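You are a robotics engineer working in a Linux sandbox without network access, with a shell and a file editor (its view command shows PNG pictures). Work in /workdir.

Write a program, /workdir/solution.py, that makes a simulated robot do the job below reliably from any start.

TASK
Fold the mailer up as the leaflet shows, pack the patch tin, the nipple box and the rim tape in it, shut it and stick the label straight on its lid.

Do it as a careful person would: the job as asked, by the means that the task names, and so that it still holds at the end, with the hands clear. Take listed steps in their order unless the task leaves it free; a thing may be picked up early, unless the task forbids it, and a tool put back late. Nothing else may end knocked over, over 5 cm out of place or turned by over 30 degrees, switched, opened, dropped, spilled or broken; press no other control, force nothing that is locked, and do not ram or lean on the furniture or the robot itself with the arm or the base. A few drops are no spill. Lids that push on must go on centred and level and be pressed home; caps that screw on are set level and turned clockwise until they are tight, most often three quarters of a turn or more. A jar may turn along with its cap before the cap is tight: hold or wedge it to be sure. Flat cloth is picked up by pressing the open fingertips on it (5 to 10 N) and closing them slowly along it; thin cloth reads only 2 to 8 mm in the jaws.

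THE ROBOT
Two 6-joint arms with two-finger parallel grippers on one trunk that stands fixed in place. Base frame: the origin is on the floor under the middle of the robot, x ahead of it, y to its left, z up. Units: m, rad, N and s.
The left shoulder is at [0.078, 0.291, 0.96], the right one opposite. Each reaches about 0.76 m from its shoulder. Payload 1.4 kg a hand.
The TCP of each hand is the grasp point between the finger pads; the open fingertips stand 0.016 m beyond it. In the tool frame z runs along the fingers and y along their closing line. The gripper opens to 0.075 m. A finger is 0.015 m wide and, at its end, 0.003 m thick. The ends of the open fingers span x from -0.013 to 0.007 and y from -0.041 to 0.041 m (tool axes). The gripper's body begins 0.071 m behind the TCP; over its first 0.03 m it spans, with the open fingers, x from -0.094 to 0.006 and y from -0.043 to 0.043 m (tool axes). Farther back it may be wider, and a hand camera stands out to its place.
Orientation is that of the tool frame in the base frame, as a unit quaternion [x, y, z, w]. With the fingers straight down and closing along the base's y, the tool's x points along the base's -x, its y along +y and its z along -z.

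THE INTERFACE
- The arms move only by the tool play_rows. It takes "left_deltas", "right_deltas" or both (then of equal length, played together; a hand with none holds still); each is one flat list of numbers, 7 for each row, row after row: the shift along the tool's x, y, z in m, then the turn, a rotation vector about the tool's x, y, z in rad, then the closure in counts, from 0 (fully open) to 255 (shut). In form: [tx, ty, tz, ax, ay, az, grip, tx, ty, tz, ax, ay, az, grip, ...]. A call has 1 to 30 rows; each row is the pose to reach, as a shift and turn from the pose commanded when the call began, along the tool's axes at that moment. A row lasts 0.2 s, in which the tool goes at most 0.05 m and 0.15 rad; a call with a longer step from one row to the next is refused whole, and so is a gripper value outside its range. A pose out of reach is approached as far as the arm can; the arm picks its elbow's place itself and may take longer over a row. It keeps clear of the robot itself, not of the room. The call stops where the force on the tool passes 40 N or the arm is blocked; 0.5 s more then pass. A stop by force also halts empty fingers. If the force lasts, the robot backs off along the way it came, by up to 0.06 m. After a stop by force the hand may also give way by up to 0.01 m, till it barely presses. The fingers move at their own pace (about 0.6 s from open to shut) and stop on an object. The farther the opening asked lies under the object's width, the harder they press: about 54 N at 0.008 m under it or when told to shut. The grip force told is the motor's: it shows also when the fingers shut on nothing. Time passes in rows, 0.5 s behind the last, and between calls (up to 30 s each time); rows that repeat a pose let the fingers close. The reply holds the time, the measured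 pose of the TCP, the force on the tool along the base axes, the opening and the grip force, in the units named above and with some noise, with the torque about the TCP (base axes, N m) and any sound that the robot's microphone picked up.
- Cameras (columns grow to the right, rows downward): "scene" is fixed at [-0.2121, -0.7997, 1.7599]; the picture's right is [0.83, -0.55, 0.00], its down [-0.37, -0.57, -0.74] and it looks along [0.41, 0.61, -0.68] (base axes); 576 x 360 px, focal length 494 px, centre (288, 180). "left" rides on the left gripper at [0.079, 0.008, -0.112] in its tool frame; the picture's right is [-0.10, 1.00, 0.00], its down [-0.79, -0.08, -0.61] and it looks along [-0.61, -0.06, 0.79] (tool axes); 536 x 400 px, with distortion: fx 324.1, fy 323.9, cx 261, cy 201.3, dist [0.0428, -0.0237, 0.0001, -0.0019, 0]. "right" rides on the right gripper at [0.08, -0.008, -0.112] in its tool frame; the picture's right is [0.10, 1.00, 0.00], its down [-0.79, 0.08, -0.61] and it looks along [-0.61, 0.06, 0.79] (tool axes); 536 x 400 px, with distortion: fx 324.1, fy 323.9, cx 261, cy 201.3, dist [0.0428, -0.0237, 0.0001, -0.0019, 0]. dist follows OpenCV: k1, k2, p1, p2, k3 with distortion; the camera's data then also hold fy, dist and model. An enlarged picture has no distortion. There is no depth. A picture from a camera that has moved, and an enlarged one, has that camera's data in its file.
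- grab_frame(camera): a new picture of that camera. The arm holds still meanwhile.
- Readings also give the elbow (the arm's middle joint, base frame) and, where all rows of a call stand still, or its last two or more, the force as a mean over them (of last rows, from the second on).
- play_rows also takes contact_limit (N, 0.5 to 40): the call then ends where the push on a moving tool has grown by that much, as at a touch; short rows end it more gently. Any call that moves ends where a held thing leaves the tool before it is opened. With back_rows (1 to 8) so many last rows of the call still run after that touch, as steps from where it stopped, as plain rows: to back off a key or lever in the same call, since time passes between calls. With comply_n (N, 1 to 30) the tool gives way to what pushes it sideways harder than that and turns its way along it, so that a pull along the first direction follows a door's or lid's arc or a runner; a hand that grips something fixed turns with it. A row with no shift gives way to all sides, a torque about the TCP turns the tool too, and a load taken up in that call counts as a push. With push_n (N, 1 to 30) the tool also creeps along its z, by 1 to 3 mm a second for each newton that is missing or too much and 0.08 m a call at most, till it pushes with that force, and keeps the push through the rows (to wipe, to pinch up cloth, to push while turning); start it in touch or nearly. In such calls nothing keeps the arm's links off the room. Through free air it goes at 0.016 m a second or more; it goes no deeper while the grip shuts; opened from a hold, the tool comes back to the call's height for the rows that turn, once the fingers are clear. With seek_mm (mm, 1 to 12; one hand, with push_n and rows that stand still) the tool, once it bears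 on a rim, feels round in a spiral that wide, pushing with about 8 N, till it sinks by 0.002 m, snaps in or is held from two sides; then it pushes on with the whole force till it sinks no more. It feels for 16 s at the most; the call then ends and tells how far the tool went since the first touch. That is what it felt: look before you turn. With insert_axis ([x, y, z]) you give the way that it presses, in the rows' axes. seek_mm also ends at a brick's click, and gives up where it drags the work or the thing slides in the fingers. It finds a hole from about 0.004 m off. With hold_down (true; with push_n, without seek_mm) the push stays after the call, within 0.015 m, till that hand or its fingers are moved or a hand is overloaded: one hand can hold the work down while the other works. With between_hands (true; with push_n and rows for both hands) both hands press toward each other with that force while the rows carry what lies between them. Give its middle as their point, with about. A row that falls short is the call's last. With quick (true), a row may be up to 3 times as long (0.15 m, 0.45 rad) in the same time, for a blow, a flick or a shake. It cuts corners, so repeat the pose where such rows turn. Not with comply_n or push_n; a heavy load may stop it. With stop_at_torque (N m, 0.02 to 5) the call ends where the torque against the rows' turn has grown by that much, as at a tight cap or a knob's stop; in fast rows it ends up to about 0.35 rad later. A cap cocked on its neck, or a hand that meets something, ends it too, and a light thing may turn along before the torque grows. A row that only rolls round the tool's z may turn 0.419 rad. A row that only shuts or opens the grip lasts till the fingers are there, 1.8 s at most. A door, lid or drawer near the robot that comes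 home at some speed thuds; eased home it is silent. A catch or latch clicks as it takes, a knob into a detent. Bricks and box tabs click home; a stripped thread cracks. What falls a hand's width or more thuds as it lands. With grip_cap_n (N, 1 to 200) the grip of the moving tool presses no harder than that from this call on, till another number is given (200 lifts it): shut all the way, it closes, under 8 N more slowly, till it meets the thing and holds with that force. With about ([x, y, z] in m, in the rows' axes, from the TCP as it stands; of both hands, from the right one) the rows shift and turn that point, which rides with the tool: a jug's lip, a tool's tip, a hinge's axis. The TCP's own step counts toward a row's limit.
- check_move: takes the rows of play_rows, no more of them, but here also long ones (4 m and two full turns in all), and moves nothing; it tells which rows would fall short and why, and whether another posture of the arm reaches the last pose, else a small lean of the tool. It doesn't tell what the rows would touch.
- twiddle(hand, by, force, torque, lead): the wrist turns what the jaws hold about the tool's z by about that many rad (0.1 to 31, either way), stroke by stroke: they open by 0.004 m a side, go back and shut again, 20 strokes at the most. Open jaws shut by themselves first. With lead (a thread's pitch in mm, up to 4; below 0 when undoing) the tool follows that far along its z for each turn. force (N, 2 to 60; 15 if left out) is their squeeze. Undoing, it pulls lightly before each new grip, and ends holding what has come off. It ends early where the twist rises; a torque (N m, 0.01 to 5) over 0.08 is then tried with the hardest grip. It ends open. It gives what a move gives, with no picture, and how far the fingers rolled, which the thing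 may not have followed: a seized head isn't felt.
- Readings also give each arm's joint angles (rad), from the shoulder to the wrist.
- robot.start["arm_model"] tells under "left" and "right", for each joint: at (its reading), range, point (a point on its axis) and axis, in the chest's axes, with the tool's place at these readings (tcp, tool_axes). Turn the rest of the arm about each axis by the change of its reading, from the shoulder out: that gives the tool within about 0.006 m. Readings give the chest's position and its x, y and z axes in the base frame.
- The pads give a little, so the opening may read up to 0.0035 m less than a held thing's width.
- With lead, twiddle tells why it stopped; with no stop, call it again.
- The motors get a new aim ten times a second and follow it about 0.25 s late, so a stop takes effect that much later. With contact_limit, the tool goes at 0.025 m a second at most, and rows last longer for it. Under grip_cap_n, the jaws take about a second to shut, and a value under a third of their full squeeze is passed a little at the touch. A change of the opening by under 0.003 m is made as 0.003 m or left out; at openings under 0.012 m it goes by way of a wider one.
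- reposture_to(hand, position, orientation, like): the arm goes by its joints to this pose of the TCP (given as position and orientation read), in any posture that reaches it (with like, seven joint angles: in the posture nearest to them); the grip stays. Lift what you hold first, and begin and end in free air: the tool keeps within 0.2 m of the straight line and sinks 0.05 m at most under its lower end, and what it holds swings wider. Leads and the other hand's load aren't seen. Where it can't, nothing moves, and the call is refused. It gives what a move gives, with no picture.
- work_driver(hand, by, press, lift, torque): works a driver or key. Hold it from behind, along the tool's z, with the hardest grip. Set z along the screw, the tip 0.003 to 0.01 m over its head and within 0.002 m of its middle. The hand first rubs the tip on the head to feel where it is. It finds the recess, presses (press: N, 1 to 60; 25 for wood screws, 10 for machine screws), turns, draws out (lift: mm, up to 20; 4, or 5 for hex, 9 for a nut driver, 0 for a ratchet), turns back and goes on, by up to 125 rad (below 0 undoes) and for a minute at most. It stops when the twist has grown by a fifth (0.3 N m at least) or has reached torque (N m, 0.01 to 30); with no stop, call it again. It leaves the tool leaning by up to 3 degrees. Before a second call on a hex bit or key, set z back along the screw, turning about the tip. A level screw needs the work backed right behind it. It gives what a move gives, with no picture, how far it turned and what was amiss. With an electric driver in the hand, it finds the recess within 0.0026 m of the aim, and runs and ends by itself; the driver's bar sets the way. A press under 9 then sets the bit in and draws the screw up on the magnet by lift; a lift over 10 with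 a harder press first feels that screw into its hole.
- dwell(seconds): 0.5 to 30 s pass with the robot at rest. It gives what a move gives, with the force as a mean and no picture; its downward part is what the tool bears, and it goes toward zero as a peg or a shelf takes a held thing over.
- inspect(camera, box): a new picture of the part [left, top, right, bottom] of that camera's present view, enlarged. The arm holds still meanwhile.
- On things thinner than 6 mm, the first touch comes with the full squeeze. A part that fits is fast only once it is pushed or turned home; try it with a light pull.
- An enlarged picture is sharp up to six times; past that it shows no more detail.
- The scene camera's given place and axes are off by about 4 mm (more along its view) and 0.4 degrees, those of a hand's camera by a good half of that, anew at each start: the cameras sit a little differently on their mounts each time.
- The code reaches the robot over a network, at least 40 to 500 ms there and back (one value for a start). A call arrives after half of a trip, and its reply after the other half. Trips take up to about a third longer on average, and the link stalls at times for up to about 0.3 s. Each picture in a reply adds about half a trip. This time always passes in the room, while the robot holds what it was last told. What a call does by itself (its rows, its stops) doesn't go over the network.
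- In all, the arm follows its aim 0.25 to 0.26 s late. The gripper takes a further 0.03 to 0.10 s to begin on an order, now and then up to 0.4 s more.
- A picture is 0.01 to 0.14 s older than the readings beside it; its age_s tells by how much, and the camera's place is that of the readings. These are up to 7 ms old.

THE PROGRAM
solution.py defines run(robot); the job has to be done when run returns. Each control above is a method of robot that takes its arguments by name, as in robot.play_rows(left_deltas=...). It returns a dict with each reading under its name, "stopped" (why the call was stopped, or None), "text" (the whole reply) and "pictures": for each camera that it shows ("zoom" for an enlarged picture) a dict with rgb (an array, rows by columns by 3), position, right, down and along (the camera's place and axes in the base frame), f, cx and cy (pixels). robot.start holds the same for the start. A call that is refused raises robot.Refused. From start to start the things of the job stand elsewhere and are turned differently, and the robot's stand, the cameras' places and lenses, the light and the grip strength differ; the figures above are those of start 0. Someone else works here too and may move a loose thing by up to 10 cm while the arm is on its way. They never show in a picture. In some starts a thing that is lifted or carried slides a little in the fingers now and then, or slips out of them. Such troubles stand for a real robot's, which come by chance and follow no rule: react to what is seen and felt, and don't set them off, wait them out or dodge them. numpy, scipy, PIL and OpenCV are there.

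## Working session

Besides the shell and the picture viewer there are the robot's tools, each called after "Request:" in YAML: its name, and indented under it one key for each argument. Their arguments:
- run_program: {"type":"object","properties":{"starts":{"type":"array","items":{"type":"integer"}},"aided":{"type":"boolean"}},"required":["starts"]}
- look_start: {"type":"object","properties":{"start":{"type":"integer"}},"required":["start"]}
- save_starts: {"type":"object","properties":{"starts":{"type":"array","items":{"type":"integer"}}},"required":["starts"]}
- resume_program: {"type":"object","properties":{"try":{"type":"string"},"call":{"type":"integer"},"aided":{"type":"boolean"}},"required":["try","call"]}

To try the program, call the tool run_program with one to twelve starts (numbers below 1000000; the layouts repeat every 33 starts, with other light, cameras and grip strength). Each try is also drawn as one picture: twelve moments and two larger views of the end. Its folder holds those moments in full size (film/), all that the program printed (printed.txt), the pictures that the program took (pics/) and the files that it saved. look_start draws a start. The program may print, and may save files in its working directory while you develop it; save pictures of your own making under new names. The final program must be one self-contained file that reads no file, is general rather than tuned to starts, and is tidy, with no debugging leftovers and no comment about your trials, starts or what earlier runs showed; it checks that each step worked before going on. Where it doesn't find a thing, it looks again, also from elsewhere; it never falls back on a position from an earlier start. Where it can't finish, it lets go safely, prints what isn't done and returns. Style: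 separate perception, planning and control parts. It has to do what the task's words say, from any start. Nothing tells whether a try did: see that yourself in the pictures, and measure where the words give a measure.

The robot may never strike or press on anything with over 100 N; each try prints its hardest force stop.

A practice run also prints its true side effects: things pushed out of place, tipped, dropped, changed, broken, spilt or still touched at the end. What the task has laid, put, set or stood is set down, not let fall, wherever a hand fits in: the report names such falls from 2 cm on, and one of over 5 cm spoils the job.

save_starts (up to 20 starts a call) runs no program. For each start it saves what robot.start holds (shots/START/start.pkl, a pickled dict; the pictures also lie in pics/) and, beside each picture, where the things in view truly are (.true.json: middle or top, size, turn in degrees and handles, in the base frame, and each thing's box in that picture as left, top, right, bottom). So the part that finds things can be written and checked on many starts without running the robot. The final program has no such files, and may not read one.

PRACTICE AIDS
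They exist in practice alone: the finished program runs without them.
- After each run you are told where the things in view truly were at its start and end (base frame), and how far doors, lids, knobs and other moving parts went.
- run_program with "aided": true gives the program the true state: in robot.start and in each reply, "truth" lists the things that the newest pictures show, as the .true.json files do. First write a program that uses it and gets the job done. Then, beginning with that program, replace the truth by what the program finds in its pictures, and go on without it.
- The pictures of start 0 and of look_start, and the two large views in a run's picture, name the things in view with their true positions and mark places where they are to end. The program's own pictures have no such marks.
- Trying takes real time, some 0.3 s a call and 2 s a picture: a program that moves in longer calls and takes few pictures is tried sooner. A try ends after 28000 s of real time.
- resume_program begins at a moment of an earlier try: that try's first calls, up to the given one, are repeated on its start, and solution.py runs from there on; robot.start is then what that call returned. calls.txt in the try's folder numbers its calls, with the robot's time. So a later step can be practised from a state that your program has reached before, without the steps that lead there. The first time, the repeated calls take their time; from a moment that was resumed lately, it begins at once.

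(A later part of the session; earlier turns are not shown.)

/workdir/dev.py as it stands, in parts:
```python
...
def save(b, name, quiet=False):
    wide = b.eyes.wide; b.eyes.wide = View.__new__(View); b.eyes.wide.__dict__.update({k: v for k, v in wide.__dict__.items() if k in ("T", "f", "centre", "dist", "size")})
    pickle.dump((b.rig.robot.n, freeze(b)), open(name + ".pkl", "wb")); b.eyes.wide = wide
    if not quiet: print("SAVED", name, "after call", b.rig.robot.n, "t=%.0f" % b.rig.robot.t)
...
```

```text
truly, at the start (base frame, m): mailer middle [0.43, 0.064, 0.731], turned -50.0 degrees; patch tin middle [0.547, -0.259, 0.742], turned -87.0 degrees; mailer inside top [0.433, 0.066, 0.733], turned -50.0 degrees; nipple box middle [0.475, -0.26, 0.742], turned -96.0 degrees; rim tape middle [0.401, -0.255, 0.742], turned -91.0 degrees; label middle [0.359, 0.428, 0.805], turned -75.0 degrees; mailer left outer wall middle [0.349, 0.159, 0.731], turned to -0.0 degrees (shut 90.0, open 0.0); mailer left wall top middle [0.324, 0.19, 0.731], turned to 0.0 degrees (shut 90.0, open 0.0); mailer left inner wall middle [0.299, 0.22, 0.731], turned to 0.0 degrees (shut 90.0, open 0.0); mailer left back ear middle [0.429, 0.207, 0.731], turned to 0.0 degrees (shut 90.0, open 0.0); mailer left front ear middle [0.289, 0.089, 0.731], turned to -0.0 degrees (shut 90.0, open 0.0); mailer back wall middle [0.501, 0.123, 0.731], turned to -0.0 degrees (shut 90.0, open 0.0); mailer front wall middle [0.359, 0.004, 0.731], turned to 0.0 degrees (shut 90.0, open 0.0); mailer left lid wing middle [0.504, 0.262, 0.731], turned to 0.0 degrees (shut 90.0, open 0.0); mailer lid middle [0.571, 0.182, 0.731], turned to -0.0 degrees (shut 90.0, open 0.0); mailer right back ear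 middle [0.571, 0.038, 0.731], turned to 0.0 degrees (shut 90.0, open 0.0)
truly, at the end (base frame, m): label middle [0.373, 0.121, 0.804], turned -89.0 degrees; mailer left wall top middle [0.369, 0.217, 0.804], turned to 92.1 degrees (shut 90.0, open 0.0); mailer lid middle [0.371, 0.132, 0.802], turned to 91.4 degrees (shut 90.0, open 0.0); mailer left front ear middle [0.337, 0.216, 0.767], turned to 89.5 degrees (shut 90.0, open 0.0); mailer front wall middle [0.314, 0.131, 0.768], turned to 89.3 degrees (shut 90.0, open 0.0); mailer left lid wing middle [0.371, 0.209, 0.775], turned to 90.3 degrees (shut 90.0, open 0.0); mailer tuck flap middle [0.317, 0.131, 0.767], turned to 88.3 degrees (shut 90.0, open 0.0); mailer left inner wall middle [0.369, 0.213, 0.768], turned to 87.3 degrees (shut 90.0, open 0.0); mailer left outer wall middle [0.369, 0.22, 0.768], turned to 89.6 degrees (shut 90.0, open 0.0); mailer right wall top middle [0.373, 0.047, 0.805], turned to 87.5 degrees (shut 90.0, open 0.0); mailer right lid wing middle [0.374, 0.055, 0.775], turned to 89.2 degrees (shut 90.0, open 0.0); mailer back wall middle [0.427, 0.133, 0.768], turned to 91.0 degrees (shut 90.0, open 0.0); mailer right inner wall middle [0.372, 0.051, 0.769], turned to 91.9 degrees (shut 90.0, open 0.0); mailer right outer wall middle [0.373, 0.043, 0.768], turned to 89.6 degrees (shut 90.0, open 0.0); spares tray middle [0.473, -0.258, 0.736], turned -91.0 degrees; label feeder middle [0.394, 0.438, 0.767], turned -75.0 degrees
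truly, parts that move: mailer left outer wall turns from 90 (shut) to 0 (open) degrees: -0 at the start, -2.3 to 94.1 on the way, 89.6 at the end; mailer left wall top turns from 90 (shut) to 0 (open) degrees: 0 at the start, -0.6 to 99.3 on the way, 92.1 at the end; mailer left inner wall turns from 90 (shut) to 0 (open) degrees: 0 at the start, -1 to 108.3 on the way, 87.3 at the end; mailer left back ear turns from 90 (shut) to 0 (open) degrees: 0 at the start, -20.2 to 143.9 on the way, 89.5 at the end; mailer left front ear turns from 90 (shut) to 0 (open) degrees: -0 at the start, -60.3 to 144.3 on the way, 89.5 at the end; mailer back wall turns from 90 (shut) to 0 (open) degrees: -0 at the start, -0 to 145.5 on the way, 91 at the end; mailer front wall turns from 90 (shut) to 0 (open) degrees: 0 at the start, 0 to 157 on the way, 89.3 at the end; mailer left lid wing turns from 90 (shut) to 0 (open) degrees: 0 at the start, -0.4 to 157.6 on the way, 90.3 at the end
Mishap: the right hand falls short.

start 167: the program ran to its end; ended at 640 s after 297 calls; force stops 0; side effects: none; picture: runs/099_start167/film.png
truly, at the start (base frame, m): mailer middle [0.41, -0.025, 0.731], turned -89.0 degrees; patch tin middle [0.672, -0.395, 0.742], turned -129.0 degrees; mailer inside top [0.414, -0.025, 0.733], turned -89.0 degrees; nipple box middle [0.619, -0.347, 0.742], turned -138.0 degrees; rim tape middle [0.567, -0.293, 0.742], turned -133.0 degrees; label middle [0.496, 0.321, 0.805], turned -100.0 degrees; mailer left front ear middle [0.316, 0.084, 0.731], turned to 0.0 degrees (shut 90.0, open 0.0); mailer left outer wall middle [0.407, 0.1, 0.731], turned to -0.0 degrees (shut 90.0, open 0.0); mailer front wall middle [0.317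, -0.027, 0.731], turned to -0.0 degrees (shut 90.0, open 0.0); mailer left wall top middle [0.406, 0.14, 0.731], turned to 0.0 degrees (shut 90.0, open 0.0); mailer left inner wall middle [0.406, 0.179, 0.731], turned to 0.0 degrees (shut 90.0, open 0.0); mailer left back ear middle [0.499, 0.087, 0.731], turned to 0.0 degrees (shut 90.0, open 0.0); mailer back wall middle [0.503, -0.023, 0.731], turned to -0.0 degrees (shut 90.0, open 0.0); mailer right front ear middle [0.321, -0.137, 0.731], turned to -0.0 degrees (shut 90.0, open 0.0); mailer right outer wall middle [0.413, -0.15, 0.731], turned to -0.0 degrees (shut 90.0, open 0.0); mailer left lid wing middle [0.592, 0.083, 0.731], turned to 0.0 degrees (shut 90.0, open 0.0)
truly, at the end (base frame, m): mailer middle [0.382, 0.016, 0.732], turned -91.0 degrees; patch tin middle [0.672, -0.395, 0.742], turned -129.0 degrees; mailer inside top [0.386, 0.016, 0.733], turned -91.0 degrees; nipple box middle [0.619, -0.347, 0.742], turned -138.0 degrees; rim tape middle [0.567, -0.293, 0.742], turned -133.0 degrees; label middle [0.496, 0.321, 0.805], turned -100.0 degrees; mailer right inner wall middle [0.379, -0.188, 0.732], turned to 0.0 degrees (shut 90.0, open 0.0); mailer right wall top middle [0.379, -0.149, 0.732], turned to -0.0 degrees (shut 90.0, open 0.0); mailer right front ear middle [0.289, -0.093, 0.734], turned to -0.0 degrees (shut 90.0, open 0.0); mailer right outer wall middle [0.38, -0.109, 0.732], turned to 0.0 degrees (shut 90.0, open 0.0); mailer right back ear middle [0.472, -0.096, 0.732], turned to 0.1 degrees (shut 90.0, open 0.0); plug rack middle [0.385, 0.58, 0.741], turned -90.0 degrees; mailer front wall middle [0.289, 0.017, 0.735], turned to 4.8 degrees (shut 90.0, open 0.0); mailer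 left inner wall middle [0.384, 0.22, 0.732], turned to 0.0 degrees (shut 90.0, open 0.0); blue nipple driver middle [0.512, 0.54, 0.796], turned -90.0 degrees; mailer left wall top middle [0.384, 0.181, 0.732], turned to -0.0 degrees (shut 90.0, open 0.0)
truly, parts that move: mailer left front ear turns from 90 (shut) to 0 (open) degrees: 0 at the start, 0 to 0 on the way, -0 at the end; mailer left outer wall turns from 90 (shut) to 0 (open) degrees: -0 at the start, -0 to -0 on the way, 0 at the end; mailer front wall turns from 90 (shut) to 0 (open) degrees: -0 at the start, -0 to 4.8 on the way, 4.8 at the end; mailer left wall top turns from 90 (shut) to 0 (open) degrees: 0 at the start, 0 to 0 on the way, -0 at the end; mailer left inner wall turns from 90 (shut) to 0 (open) degrees: 0 at the start, 0 to 0 on the way, 0 at the end; mailer left back ear turns from 90 (shut) to 0 (open) degrees: 0 at the start, 0 to 0 on the way, 0 at the end; mailer back wall turns from 90 (shut) to 0 (open) degrees: -0 at the start, -0 to -0 on the way, -0 at the end; mailer right front ear turns from 90 (shut) to 0 (open) degrees: -0 at the start, -0 to -0 on the way, -0 at the end
Mishap: the left hand falls short.
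Stopped: the front wall does not stay up (the left hand falls short). Not done: raise the front wall, raise the back wall, turn the ears in, raise the side walls, roll the side walls, pack the spares, fold the wings and the flap, shut the lid, stick the label on.

start 168: the program ran to its end; ended at 1488 s after 882 calls; force stops 0; side effects: none; picture: runs/099_start168/film.png
truly, at the start (base frame, m): mailer middle [0.408, 0.012, 0.731], turned -91.0 degrees; patch tin middle [0.557, -0.332, 0.742], turned 161.0 degrees; mailer inside top [0.412, 0.012, 0.733], turned -91.0 degrees; nipple box middle [0.583, -0.265, 0.742], turned 152.0 degrees; rim tape middle [0.616, -0.199, 0.742], turned 157.0 degrees; label middle [0.422, 0.416, 0.805], turned -115.0 degrees; mailer left front ear middle [0.318, 0.123, 0.731], turned to -0.0 degrees (shut 90.0, open 0.0); mailer front wall middle [0.315, 0.013, 0.731], turned to 0.0 degrees (shut 90.0, open 0.0); mailer left outer wall middle [0.409, 0.137, 0.731], turned to -0.0 degrees (shut 90.0, open 0.0); mailer left wall top middle [0.41, 0.177, 0.731], turned to 0.0 degrees (shut 90.0, open 0.0); mailer left inner wall middle [0.41, 0.216, 0.731], turned to 0.0 degrees (shut 90.0, open 0.0); mailer left back ear middle [0.501, 0.121, 0.731], turned to 0.0 degrees (shut 90.0, open 0.0); mailer right front ear middle [0.315, -0.097, 0.731], turned to -0.0 degrees (shut 90.0, open 0.0); mailer back wall middle [0.501, 0.011, 0.731], turned to -0.0 degrees (shut 90.0, open 0.0); mailer right outer wall middle [0.406, -0.113, 0.731], turned to -0.0 degrees (shut 90.0, open 0.0); mailer right wall top middle [0.406, -0.153, 0.731], turned to 0.0 degrees (shut 90.0, open 0.0)
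truly, at the end (base frame, m): mailer middle [0.406, -0.119, 0.731], turned -90.0 degrees; label middle [0.405, -0.135, 0.804], turned -89.0 degrees; mailer right wall top middle [0.406, -0.204, 0.805], turned to 86.2 degrees (shut 90.0, open 0.0); mailer right front ear middle [0.374, -0.204, 0.767], turned to 89.5 degrees (shut 90.0, open 0.0); mailer right outer wall middle [0.406, -0.208, 0.768], turned to 89.6 degrees (shut 90.0, open 0.0); mailer right lid wing middle [0.408, -0.197, 0.775], turned to 89.2 degrees (shut 90.0, open 0.0); mailer right inner wall middle [0.406, -0.201, 0.769], turned to 93.3 degrees (shut 90.0, open 0.0); plug rack middle [0.335, 0.58, 0.741], turned -90.0 degrees; blue nipple driver middle [0.462, 0.54, 0.796], turned -90.0 degrees; mailer lid middle [0.406, -0.119, 0.802], turned to 91.4 degrees (shut 90.0, open 0.0); mailer front wall middle [0.349, -0.119, 0.768], turned to 89.3 degrees (shut 90.0, open 0.0); mailer tuck flap middle [0.352, -0.119, 0.767], turned to 88.3 degrees (shut 90.0, open 0.0); label feeder middle [0.456, 0.4, 0.767], turned -115.0 degrees; driver holder middle [0.46, 0.54, 0.753], turned -90.0 degrees; front wheel middle [0.455, 0.795, 0.93], turned -90.0 degrees; mailer back wall middle [0.462, -0.119, 0.768], turned to 91.0 degrees (shut 90.0, open 0.0)
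truly, parts that move: mailer left front ear turns from 90 (shut) to 0 (open) degrees: -0 at the start, -44.4 to 143.3 on the way, 89.5 at the end; mailer front wall turns from 90 (shut) to 0 (open) degrees: 0 at the start, 0 to 152.4 on the way, 89.3 at the end; mailer left outer wall turns from 90 (shut) to 0 (open) degrees: -0 at the start, -2.3 to 93.1 on the way, 89.6 at the end; mailer left wall top turns from 90 (shut) to 0 (open) degrees: 0 at the start, -0.4 to 99.4 on the way, 88.3 at the end; mailer left inner wall turns from 90 (shut) to 0 (open) degrees: 0 at the start, -2.2 to 109.4 on the way, 91.2 at the end; mailer left back ear turns from 90 (shut) to 0 (open) degrees: 0 at the start, -21.5 to 143.1 on the way, 89.5 at the end; mailer right front ear turns from 90 (shut) to 0 (open) degrees: -0 at the start, -23.3 to 145.1 on the way, 89.5 at the end; mailer back wall turns from 90 (shut) to 0 (open) degrees: -0 at the start, -0 to 146.1 on the way, 91 at the end

start 169: the program ran to its end; ended at 1669 s after 903 calls; force stops 0; side effects: none; picture: runs/099_start169/film.png
truly, at the start (base frame, m): mailer middle [0.334, 0.095, 0.731], turned -122.0 degrees; patch tin middle [0.413, -0.346, 0.742], turned -125.0 degrees; mailer inside top [0.337, 0.093, 0.733], turned -122.0 degrees; nipple box middle [0.356, -0.303, 0.742], turned -134.0 degrees; rim tape middle [0.3, -0.253, 0.742], turned -129.0 degrees; label middle [0.264, 0.411, 0.805], turned -86.0 degrees; mailer front wall middle [0.255, 0.144, 0.731], turned to 0.0 degrees (shut 90.0, open 0.0); mailer back wall middle [0.413, 0.046, 0.731], turned to -0.0 degrees (shut 90.0, open 0.0); mailer right outer wall middle [0.268, -0.011, 0.731], turned to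 -0.0 degrees (shut 90.0, open 0.0); mailer right lid wing middle [0.435, -0.09, 0.731], turned to 0.0 degrees (shut 90.0, open 0.0); mailer right front ear middle [0.198, 0.05, 0.731], turned to -0.0 degrees (shut 90.0, open 0.0); mailer right back ear middle [0.354, -0.047, 0.731], turned to 0.0 degrees (shut 90.0, open 0.0); spares tray middle [0.355, -0.3, 0.736], turned -129.0 degrees; mailer left outer wall middle [0.4, 0.202, 0.731], turned to -0.0 degrees (shut 90.0, open 0.0); mailer right wall top middle [0.247, -0.045, 0.731], turned to 0.0 degrees (shut 90.0, open 0.0); mailer left front ear middle [0.314, 0.237, 0.731], turned to -0.0 degrees (shut 90.0, open 0.0)
truly, at the end (base frame, m): label middle [0.365, 0.104, 0.804], turned -84.0 degrees; label feeder middle [0.301, 0.414, 0.767], turned -86.0 degrees; spares tray middle [0.355, -0.3, 0.736], turned -129.0 degrees; mailer left wall top middle [0.363, 0.207, 0.804], turned to 92.1 degrees (shut 90.0, open 0.0); mailer left front ear middle [0.331, 0.206, 0.767], turned to 89.5 degrees (shut 90.0, open 0.0); mailer left outer wall middle [0.363, 0.21, 0.768], turned to 89.6 degrees (shut 90.0, open 0.0); mailer left inner wall middle [0.363, 0.203, 0.768], turned to 87.3 degrees (shut 90.0, open 0.0); mailer left lid wing middle [0.365, 0.198, 0.775], turned to 91.1 degrees (shut 90.0, open 0.0)
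truly, parts that move: mailer front wall turns from 90 (shut) to 0 (open) degrees: 0 at the start, 0 to 155.2 on the way, 89.3 at the end; mailer back wall turns from 90 (shut) to 0 (open) degrees: -0 at the start, -0.4 to 145.5 on the way, 91 at the end; mailer right outer wall turns from 90 (shut) to 0 (open) degrees: -0 at the start, -1.6 to 93 on the way, 89.6 at the end; mailer right lid wing turns from 90 (shut) to 0 (open) degrees: 0 at the start, 0 to 154.7 on the way, 89.2 at the end; mailer right front ear turns from 90 (shut) to 0 (open) degrees: -0 at the start, -54.2 to 144.2 on the way, 89.5 at the end; mailer right back ear turns from 90 (shut) to 0 (open) degrees: 0 at the start, -9 to 140.7 on the way, 89.5 at the end; mailer left outer wall turns from 90 (shut) to 0 (open) degrees: -0 at the start, -0.9 to 94.4 on the way, 89.6 at the end; mailer right wall top turns from 90 (shut) to 0 (open) degrees: 0 at the start, -1.6 to 98.1 on the way, 91.7 at the end
Mishap: stopped in row 2 (left hand): the held thing left the tool.

start 171: the program ran to its end; ended at 1759 s after 906 calls; force stops 0; side effects: none; picture: runs/099_start171/film.png
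truly, at the start (base frame, m): mailer middle [0.436, -0.002, 0.731], turned -57.0 degrees; patch tin middle [0.351, -0.472, 0.742], turned 160.0 degrees; mailer inside top [0.44, 0.001, 0.733], turned -57.0 degrees; nipple box middle [0.378, -0.405, 0.742], turned 151.0 degrees; rim tape middle [0.412, -0.339, 0.742], turned 156.0 degrees; label middle [0.45, 0.326, 0.805], turned -84.0 degrees; blue nipple driver middle [0.462, 0.49, 0.796], turned -90.0 degrees; rim plug middle [0.353, 0.476, 0.752], turned -90.0 degrees; rim plug middle [0.353, 0.512, 0.752], turned -90.0 degrees; driver holder middle [0.46, 0.49, 0.753], turned -90.0 degrees; rim plug middle [0.353, 0.548, 0.752], turned -90.0 degrees; label feeder middle [0.487, 0.33, 0.767], turned -84.0 degrees; plug rack middle [0.335, 0.53, 0.741], turned -90.0 degrees; rim plug middle [0.353, 0.584, 0.752], turned -90.0 degrees; mailer right front ear middle [0.419, -0.144, 0.731], turned to -0.0 degrees (shut 90.0, open 0.0); spares tray middle [0.381, -0.404, 0.736], turned 156.0 degrees
truly, at the end (base frame, m): mailer middle [0.392, -0.159, 0.731], turned -91.0 degrees; label middle [0.391, -0.173, 0.804], turned -93.0 degrees; blue nipple driver middle [0.462, 0.49, 0.796], turned -90.0 degrees; mailer right wall top middle [0.39, -0.244, 0.805], turned to 85.4 degrees (shut 90.0, open 0.0); spares tray middle [0.382, -0.402, 0.736], turned 156.0 degrees; plug rack middle [0.335, 0.53, 0.741], turned -90.0 degrees; mailer right front ear middle [0.359, -0.243, 0.767], turned to 89.5 degrees (shut 90.0, open 0.0); mailer right outer wall middle [0.39, -0.247, 0.768], turned to 89.6 degrees (shut 90.0, open 0.0); mailer right lid wing middle [0.392, -0.236, 0.775], turned to 89.2 degrees (shut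 90.0, open 0.0); mailer right inner wall middle [0.39, -0.24, 0.769], turned to 94.0 degrees (shut 90.0, open 0.0); label feeder middle [0.487, 0.33, 0.767], turned -84.0 degrees; driver holder middle [0.46, 0.49, 0.753], turned -90.0 degrees; mailer lid middle [0.392, -0.159, 0.802], turned to 91.4 degrees (shut 90.0, open 0.0); mailer front wall middle [0.335, -0.157, 0.768], turned to 89.3 degrees (shut 90.0, open 0.0); mailer tuck flap middle [0.338, -0.157, 0.767], turned to 88.3 degrees (shut 90.0, open 0.0); mailer back wall middle [0.448, -0.16, 0.768], turned to 91.0 degrees (shut 90.0, open 0.0)
truly, parts that move: mailer right front ear turns from 90 (shut) to 0 (open) degrees: -0 at the start, -57.5 to 142.5 on the way, 89.5 at the end; mailer left inner wall turns from 90 (shut) to 0 (open) degrees: 0 at the start, 0 to 99.5 on the way, 87 at the end; mailer left outer wall turns from 90 (shut) to 0 (open) degrees: -0 at the start, -0 to 93.8 on the way, 89.6 at the end; mailer left wall top turns from 90 (shut) to 0 (open) degrees: 0 at the start, 0 to 99.3 on the way, 92.5 at the end; mailer left front ear turns from 90 (shut) to 0 (open) degrees: -0 at the start, -57.5 to 144.5 on the way, 89.5 at the end; mailer left back ear turns from 90 (shut) to 0 (open) degrees: 0 at the start, -9.8 to 142.4 on the way, 89.5 at the end; mailer front wall turns from 90 (shut) to 0 (open) degrees: 0 at the start, 0 to 154.8 on the way, 89.3 at the end; mailer back wall turns from 90 (shut) to 0 (open) degrees: -0 at the start, -0.1 to 146 on the way, 91 at the end
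Mishap: stopped in row 2 (left hand): the held thing left the tool.

start 172: the program ran to its end; ended at 1495 s after 836 calls; force stops 0; side effects: none; picture: runs/099_start172/film.png
truly, at the start (base frame, m): mailer middle [0.441, 0.087, 0.731], turned -74.0 degrees; patch tin middle [0.497, -0.241, 0.742], turned 110.0 degrees; mailer inside top [0.445, 0.088, 0.733], turned -74.0 degrees; nipple box middle [0.566, -0.219, 0.742], turned 101.0 degrees; rim tape middle [0.638, -0.203, 0.742], turned 106.0 degrees; label middle [0.454, 0.435, 0.805], turned -113.0 degrees; mailer left front ear middle [0.323, 0.169, 0.731], turned to -0.0 degrees (shut 90.0, open 0.0); mailer front wall middle [0.352, 0.062, 0.731], turned to 0.0 degrees (shut 90.0, open 0.0); mailer left outer wall middle [0.407, 0.208, 0.731], turned to -0.0 degrees (shut 90.0, open 0.0); mailer left wall top middle [0.396, 0.246, 0.731], turned to 0.0 degrees (shut 90.0, open 0.0); mailer left inner wall middle [0.385, 0.284, 0.731], turned to 0.0 degrees (shut 90.0, open 0.0); mailer left back ear middle [0.499, 0.218, 0.731], turned to 0.0 degrees (shut 90.0, open 0.0); mailer right front ear middle [0.382, -0.044, 0.731], turned to -0.0 degrees (shut 90.0, open 0.0); mailer back wall middle [0.53, 0.113, 0.731], turned to -0.0 degrees (shut 90.0, open 0.0); mailer right outer wall middle [0.475, -0.033, 0.731], turned to -0.0 degrees (shut 90.0, open 0.0); label feeder middle [0.488, 0.421, 0.767], turned -113.0 degrees
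truly, at the end (base frame, m): mailer middle [0.392, 0.121, 0.731], turned -90.0 degrees; label middle [0.394, 0.109, 0.804], turned -89.0 degrees; mailer left wall top middle [0.391, 0.206, 0.805], turned to 87.4 degrees (shut 90.0, open 0.0); mailer lid middle [0.392, 0.121, 0.802], turned to 91.4 degrees (shut 90.0, open 0.0); mailer front wall middle [0.335, 0.121, 0.768], turned to 89.3 degrees (shut 90.0, open 0.0); mailer tuck flap middle [0.338, 0.121, 0.767], turned to 88.3 degrees (shut 90.0, open 0.0); mailer left front ear middle [0.36, 0.206, 0.767], turned to 89.5 degrees (shut 90.0, open 0.0); mailer left lid wing middle [0.393, 0.198, 0.775], turned to 89.2 degrees (shut 90.0, open 0.0); mailer left inner wall middle [0.391, 0.202, 0.769], turned to 92.0 degrees (shut 90.0, open 0.0); mailer left outer wall middle [0.391, 0.209, 0.768], turned to 89.6 degrees (shut 90.0, open 0.0); mailer right wall top middle [0.392, 0.036, 0.805], turned to 89.3 degrees (shut 90.0, open 0.0); mailer right lid wing middle [0.394, 0.044, 0.775], turned to 89.2 degrees (shut 90.0, open 0.0); mailer right inner wall middle [0.392, 0.04, 0.769], turned to 90.2 degrees (shut 90.0, open 0.0); mailer right outer wall middle [0.392, 0.032, 0.768], turned to 89.6 degrees (shut 90.0, open 0.0); mailer back wall middle [0.448, 0.121, 0.768], turned to 91.0 degrees (shut 90.0, open 0.0); spares tray middle [0.569, -0.221, 0.736], turned 106.0 degrees
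truly, parts that move: mailer left front ear turns from 90 (shut) to 0 (open) degrees: -0 at the start, -58.5 to 144 on the way, 89.5 at the end; mailer front wall turns from 90 (shut) to 0 (open) degrees: 0 at the start, 0 to 155.1 on the way, 89.3 at the end; mailer left outer wall turns from 90 (shut) to 0 (open) degrees: -0 at the start, -2 to 93.1 on the way, 89.6 at the end; mailer left wall top turns from 90 (shut) to 0 (open) degrees: 0 at the start, -1 to 99.2 on the way, 87.4 at the end; mailer left inner wall turns from 90 (shut) to 0 (open) degrees: 0 at the start, -0.8 to 96 on the way, 92 at the end; mailer left back ear turns from 90 (shut) to 0 (open) degrees: 0 at the start, -21 to 140.8 on the way, 89.5 at the end; mailer right front ear turns from 90 (shut) to 0 (open) degrees: -0 at the start, -58.5 to 143 on the way, 89.5 at the end; mailer back wall turns from 90 (shut) to 0 (open) degrees: -0 at the start, -0.1 to 145.3 on the way, 91 at the end
```

```bash
cd /workdir && cat runs/099_start167/printed.txt && ls runs/099_start167/pics | grep png | tr '\n' ' ' && echo && awk '{printf "%s:%s:%s ", $1, $2, substr($4,1,4)}' runs/099_start167/calls.txt | cut -c1-6000
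```

```text
Mishap: the left hand falls short.
Stopped: the front wall does not stay up (the left hand falls short). Not done: raise the front wall, raise the back wall, turn the ears in, raise the side walls, roll the side walls, pack the spares, fold the wings and the flap, shut the lid, stick the label on.
000_left.png 000_right.png 000_scene.png 004_zoom.png 005_zoom.png 007_left.png 010_left.png 012_left.png 015_left.png 017_left.png 020_left.png 022_left.png 026_right.png 029_right.png 031_right.png 034_right.png 037_right.png 039_right.png 042_right.png 044_zoom.png 045_zoom.png 046_zoom.png 049_left.png 052_left.png 054_left.png 057_zoom.png 060_right.png 063_right.png 065_right.png 070_zoom.png 071_left.png 072_right.png 081_zoom.png 082_left.png 083_right.png 086_zoom.png 087_left.png 088_right.png 103_zoom.png 104_left.png 105_right.png 108_zoom.png 109_left.png 110_right.png 141_zoom.png 142_left.png 143_right.png 145_zoom.png 146_left.png 147_right.png 158_zoom.png 159_left.png 160_right.png 162_zoom.png 163_left.png 164_right.png 193_zoom.png 194_left.png 195_right.png 198_zoom.png 199_left.png 200_right.png 229_zoom.png 230_left.png 231_right.png 234_zoom.png 235_left.png 236_right.png 265_zoom.png 266_left.png 267_right.png 269_zoom.png 270_left.png 271_right.png 299_zoom.png 300_left.png 301_right.png 303_zoom.png 304_left.png 305_right.png 333_zoom.png 334_left.png 335_right.png 
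1:2.6:play 2:5.5:play 3:5.6:insp 4:5.9:insp 5:9.1:play 6:9.2:grab 7:13.7:play 8:13.8:grab 9:15.9:play 10:16.0:grab 11:18.9:play 12:19.1:grab 13:23.1:play 14:23.2:grab 15:25.6:play 16:25.7:grab 17:27.8:play 18:27.9:grab 19:32.6:play 20:34.1:play 21:34.2:grab 22:38.3:play 23:38.4:grab 24:41.2:play 25:41.3:grab 26:44.2:play 27:44.3:grab 28:50.3:play 29:50.4:grab 30:52.8:play 31:53.0:grab 32:55.7:play 33:55.9:grab 34:59.0:play 35:59.2:insp 36:59.5:insp 37:59.8:insp 38:62.4:play 39:62.5:grab 40:68.1:play 41:68.2:grab 42:69.6:play 43:69.7:grab 44:73.7:play 45:82.0:insp 46:86.2:play 47:86.4:grab 48:92.3:play 49:92.4:grab 50:93.8:play 51:93.9:grab 52:97.0:play 53:119.5:play 54:124.2:play 55:124.3:insp 56:124.5:grab 57:124.7:grab 58:127.0:play 59:129.5:play 60:131.3:play 61:133.8:play 62:135.0:play 63:135.8:repo 64:135.9:insp 65:136.1:grab 66:136.3:grab 67:141.5:play 68:141.6:insp 69:141.8:grab 70:142.1:grab 71:143.8:play 72:144.6:play 73:145.5:play 74:146.5:play 75:147.9:play 76:153.6:play 77:156.1:play 78:158.7:dwel 79:159.8:play 80:161.0:play 81:162.2:play 82:165.2:play 83:165.4:insp 84:165.7:grab 85:165.9:grab 86:173.8:play 87:173.9:insp 88:174.1:grab 89:174.3:grab 90:177.3:play 91:180.6:play 92:181.4:play 93:187.2:play 94:188.1:play 95:188.9:play 96:189.7:play 97:190.6:play 98:191.4:play 99:192.2:play 100:193.1:play 101:193.9:play 102:194.7:play 103:195.6:play 104:196.4:play 105:197.2:play 106:198.0:play 107:198.9:play 108:199.7:play 109:200.5:play 110:226.2:dwel 111:228.4:play 112:230.0:play 113:232.7:play 114:234.1:play 115:239.1:play 116:239.2:insp 117:239.5:grab 118:239.7:grab 119:248.1:play 120:248.2:insp 121:248.4:grab 122:248.6:grab 123:251.6:play 124:254.3:play 125:258.5:play 126:261.4:play 127:263.7:play 128:264.6:repo 129:265.8:play 130:270.9:play 131:271.1:insp 132:271.3:grab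 133:271.5:grab 134:279.2:play 135:279.3:insp 136:279.5:grab 137:279.7:grab 138:282.7:play 139:285.2:play 140:290.9:play 141:291.7:play 142:292.5:play 143:293.4:play 144:294.2:play 145:295.0:play 146:295.9:play 147:296.7:play 148:297.5:play 149:298.4:play 150:299.2:play 151:300.0:play 152:300.9:play 153:301.7:play 154:302.5:play 155:303.4:play 156:304.2:play 157:329.8:dwel 158:332.1:play 159:333.7:play 160:338.8:play 161:341.0:play 162:342.2:play 163:342.4:insp 164:342.6:grab 165:342.8:grab 166:350.9:play 167:351.1:insp 168:351.3:grab 169:351.5:grab 170:354.5:play 171:357.0:play 172:357.8:play 173:363.4:play 174:364.3:play 175:365.1:play 176:365.9:play 177:366.8:play 178:367.6:play 179:368.4:play 180:369.3:play 181:370.1:play 182:370.9:play 183:371.8:play 184:372.6:play 185:373.4:play 186:374.3:play 187:375.1:play 188:375.9:play 189:376.8:play 190:402.4:dwel 191:404.6:play 192:406.3:play 193:411.4:play 194:413.6:play 195:414.8:play 196:415.0:insp 197:415.2:grab 198:415.4:grab 199:423.7:play 200:423.8:insp 201:424.0:grab 202:424.2:grab 203:427.3:play 204:429.8:play 205:435.6:play 206:436.5:play 207:437.3:play 208:438.1:play 209:439.0:play 210:439.8:play 211:440.6:play 212:441.5:play 213:442.3:play 214:443.1:play 215:444.0:play 216:444.8:play 217:445.6:play 218:446.5:play 219:447.3:play 220:448.1:play 221:449.0:play 222:474.6:dwel 223:476.8:play 224:478.5:play 225:483.4:play 226:485.6:play 227:486.4:repo 228:487.6:play 229:487.8:insp 230:488.0:grab 231:488.2:grab 232:496.7:play 233:496.9:insp 234:497.1:grab 235:497.3:grab 236:500.7:play 237:503.2:play 238:508.8:play 239:509.7:play 240:510.5:play 241:511.3:play 242:512.2:play 243:513.0:play 244:513.9:play 245:514.7:play 246:515.5:play 247:516.3:play 248:517.2:play 249:518.0:play 250:518.8:play 251:519.7:play 252:520.5:play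 253:521.3:play 254:522.2:play 255:547.8:dwel 256:550.0:play 257:551.9:play 258:557.0:play 259:559.3:play 260:560.7:play 261:560.9:insp 262:561.1:grab 263:561.3:grab 264:569.0:play 265:569.2:insp 266:569.4:grab 267:569.6:grab 268:572.4:play 269:574.8:play 270:580.5:play 271:581.3:play 272:582.1:play 273:583.0:play 274:583.8:play 275:584.6:play 276:585.5:play 277:586.3:play 278:587.1:play 279:588.0:play 280:588.8:play 281:589.6:play 282:590.5:play 283:591.3:play 284:592.1:play 285:593.0:play 286:593.8:play 287:619.4:dwel 288:621.7:play 289:623.3:play 290:628.2:play 291:630.4:play 292:631.8:play 293:632.0:insp 294:632.2:grab 295:632.4:grab 296:636.9:play 297:639.5:play 
```

View /workdir/runs/099_start167/film.png

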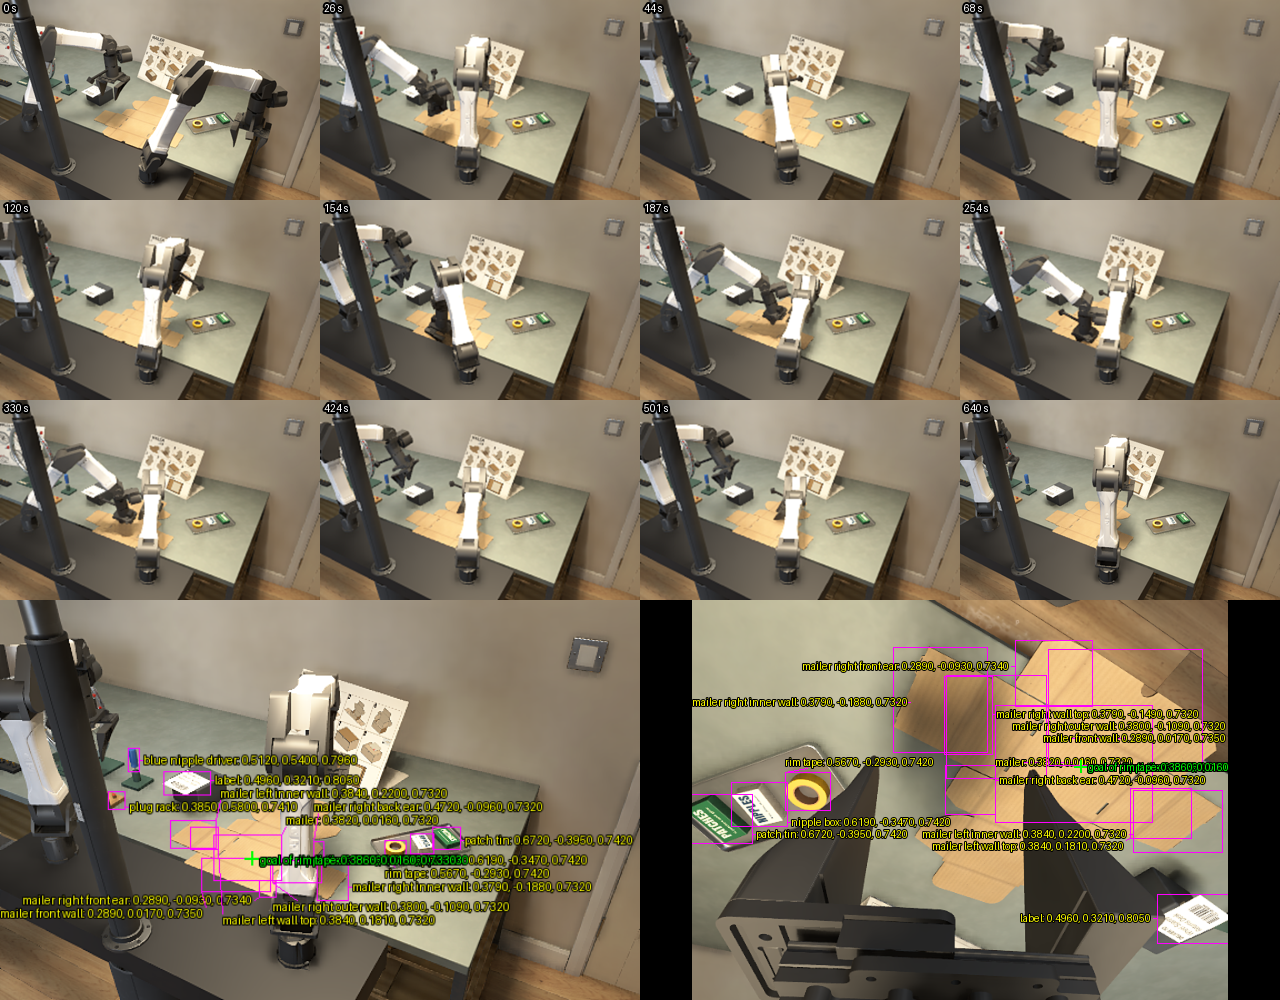

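```bash
cd /workdir && python3 - <<'EOF'
from PIL import Image
d='runs/099_start167/pics/'
names=['081_zoom','082_left','083_right','103_zoom','104_left','105_right','333_zoom','334_left','335_right']
W,H=480,360
im=Image.new('RGB',(3*W,3*H))
for i,n in enumerate(names):
    a=Image.open(d+n+'.png'); a.thumbnail((W,H)); im.paste(a,((i%3)*W,(i//3)*H))
im.save('v/a.png')
EOF
ls runs/099_start167/film; cat p/g_eyes.py; sed -n '/^class Track/,/^def find_blank/p' p/f_see.py
```

```text
00_0s.png
01_26s.png
02_44s.png
03_68s.png
04_120s.png
05_154s.png
06_187s.png
07_254s.png
08_330s.png
09_424s.png
10_501s.png
11_640s.png

class Eyes:
    """Takes pictures and gives each its camera's true pose and a mask of the arms."""

    def __init__(self, rig):
        self.rig = rig
        self.wide = View(rig.robot.start["pictures"]["scene"])
        self.scene_error = np.eye(4)
        self.scene_doubt = np.r_[0.004, 0.004, 0.008, [0.007] * 3]
        for arm in rig.arms:
            view = View(rig.robot.start["pictures"].get(arm.side) or self.grab(arm.side))
            arm.mount = inv(arm.linkage.forward(arm.q)[0]) @ view.T

    def grab(self, camera):
        return self.rig.robot.grab_frame(camera=camera)["pictures"][camera]

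    def zoom(self, camera, pixels, size):
        """An enlarged picture of the part around these pixels."""
        low, high = pixels.min(0), pixels.max(0)
        half = size * np.clip(((high - low) / size).max() / 2, 0.085, 0.5)
        middle = np.clip((low + high) / 2, half, size - half)
        box = [int(round(value)) for value in (*(middle - half), *(middle + half))]
        return self.rig.robot.inspect(camera=camera, box=box)["pictures"]["zoom"]

    def scene(self, points=None, spare=0.02):
        """The scene camera's picture, enlarged round the points if there are any."""
        if points is None:
            view = View(self.grab("scene"))
        else:
            around = (points[:, None] + spare * np.vstack([np.eye(3), -np.eye(3)])).reshape(-1, 3)
            view = View(self.zoom("scene", self.wide.project(around, self.scene_error @ self.wide.T), self.wide.size))
        view.T, view.doubt = self.scene_error @ view.T, self.scene_doubt
        for arm in self.rig.arms:
            view.hide(arm_parts(arm, arm.q, arm.width), 0.008)
        return view

    def correct_scene(self, view, error):
        """Takes note of by how much the scene camera was off in this view."""
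        self.scene_error = view.T @ twist(error) @ inv(view.T) @ self.scene_error
        self.scene_doubt = np.full(6, 0.0003)

    def hand(self, arm):
        view, other = View(self.grab(arm.side)), self.rig.other(arm)
        view.q = arm.linkage.inverse(view.T @ inv(arm.mount))
        view.T = arm.camera(view.q)
        view.hide([apply(arm.true(view.q), part) for part in hand_parts(arm.width)[:5]])
        view.hide(arm_parts(other, other.q, other.width), 0.008)
        return view

class Track:
    """Finds the mailer's place in the views. `firm` gives the angles of the creases that are locked in place."""

    def __init__(self, guess, views, firm):
        guess = guess.bent(firm)
        self.views, self.firm, self.doubt = views, firm, doubts(0.005, 2, 3, dict.fromkeys(firm, 0.5))
        self.fit = max((self.fitted(start) for start in (guess, likeliest_place(guess, views, 0.024, 9))), key=self.worth)
        if self.share(PANELS) < 0.5:
            self.fit = max(self.fit, self.fitted(likeliest_place(guess, views, 0.12, 45)), key=self.worth)

    def shape(self, worked):
        """The mailer with all its angles; `worked` are the creases whose angles were guessed only roughly."""
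        for name in CREASES:
            if kind(name) != "top" and name not in self.firm and (name in worked or self.share([name]) < 0.45):
                before = self.fit
                self.scan(name, 0.5 if name in worked else 2.5)
                if name not in worked and self.share([name]) < 0.45:
                    self.fit = before
        return self.fit.mailer.bent({name: np.clip(self.fit.mailer[name], *self.limits(name)) for name in CREASES} | self.firm)

    def limits(self, name):
        if kind(name) == "front ear" and self.fit.mailer["front"] > 50:
            return -80, 106
        return -24 * (PANELS[name].parent != "base"), 92 if name == "lid" else 130

    def fitted(self, mailer):
        return Fit(mailer, self.views, self.doubt, (7, 5, 3, 2, 1.5, 1.2))

    def score(self, mailer, slack):
        return sum(Edges(mailer, view, view.T @ twist(error)).score(view, slack) for view, error in zip(self.views, self.fit.cameras))

    def worth(self, fit):
        return sum(Edges(fit.mailer, view, view.T @ twist(error)).score(view, 0.0015) for view, error in zip(self.views, fit.cameras))

    def share(self, names):
        """How much of these panels' edges was found where it should be."""
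        index = [list(PANELS).index(name) for name in names]
        return (self.fit.found[index].sum() + 5) / (self.fit.expected[index].sum() + 5)

    def scan(self, name, lead):
        """Tries a crease at all angles, and takes another one if that is better by the lead."""
        mailer, creases = self.fit.mailer, [name] + [("top", name[1])] * (kind(name) == "inner")
        angles = np.arange(-12, 100, 2.0) if len(creases) > 1 else np.arange(*self.limits(name), 4.0)
        shapes = [mailer.bent(dict.fromkeys(creases, angle)) for angle in angles]
        scores = np.array([self.score(shape, 0.003) for shape in shapes]) - 0.02 * np.abs(angles - mailer[name])
        for index in np.argsort(-scores)[:2]:
            if abs(angles[index] - self.fit.mailer[name]) > 3:
                other = self.fitted(shapes[index])
                if self.worth(other) > self.worth(self.fit) + lead + 0.02 * (abs(angles[index] - mailer[name]) - abs(self.fit.mailer[name] - mailer[name])):
                    self.fit = other


def sight_blank(view, blank, rough):
    """A camera's pose in the flat blank's frame and the root of that measurement's weight, or None."""
    view.doubt = np.r_[[0.02] * 3, [0.06] * 3]
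    leads = grid((-0.05, 0, 0.05), (-0.05, 0, 0.05)).T if rough else [(0, 0)]
    fits = [Fit(blank, [view], doubts(), (20, 14, 9, 6, 4, 2.5, 1.5, 1.2), np.r_[0, 0, 0, lead, 0]) for lead in leads]
    fit = max(fits, key=lambda fit: fit.found.sum())
    if fit.found.sum() < max(60, 0.5 * fit.expected.sum()):
        return None
    spread = 2 * np.linalg.inv(fit.information[-6:, -6:] + np.eye(6)) + np.diag([0.0003 ** 2] * 3 + [0.0012 ** 2] * 3)
    return inv(blank.T) @ view.T @ twist(fit.cameras[0]), np.linalg.cholesky(np.linalg.inv(spread)).T


# The corners of the open fingers that stand out most in a hand's own picture (tool frame).
TIP_CORNERS = np.array([[5.7, 38.75, 15.5], [5.7, -38.75, 15.5]]) * MM


def sight_fingertips(view, mount):
    """Pixels of the open fingertips; nan where one does not stand out from its background."""
    tips = []
    for guess in view.project(TIP_CORNERS, mount):
        pixels = guess + np.stack(np.meshgrid(np.arange(-22, 22, 0.25), np.arange(-22, 30, 0.25)), -1)
        light = cv2.GaussianBlur(sample(view.rgb.max(2).astype(np.float32), pixels), (0, 0), 2)
        dark, bright = np.percentile(light[-20:], 10), np.percentile(light[:100], 30)
        _, labels = cv2.connectedComponents((light < (dark + bright) / 2).astype(np.uint8))
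        finger = pixels[labels == np.bincount(labels[-1], labels[-1] > 0).argmax()]
        top = finger[finger[:, 1] < finger[:, 1].min() + 3]
        sharp = bright > 2 * dark + 15 and np.ptp(top[:, 0]) < 9 and top[:, 1].min() > guess[1] - 20
        tips.append([top[:, 0].mean(), top[:, 1].min()] if sharp else [np.nan, np.nan])
    return np.array(tips)


def find_blank(view):
```

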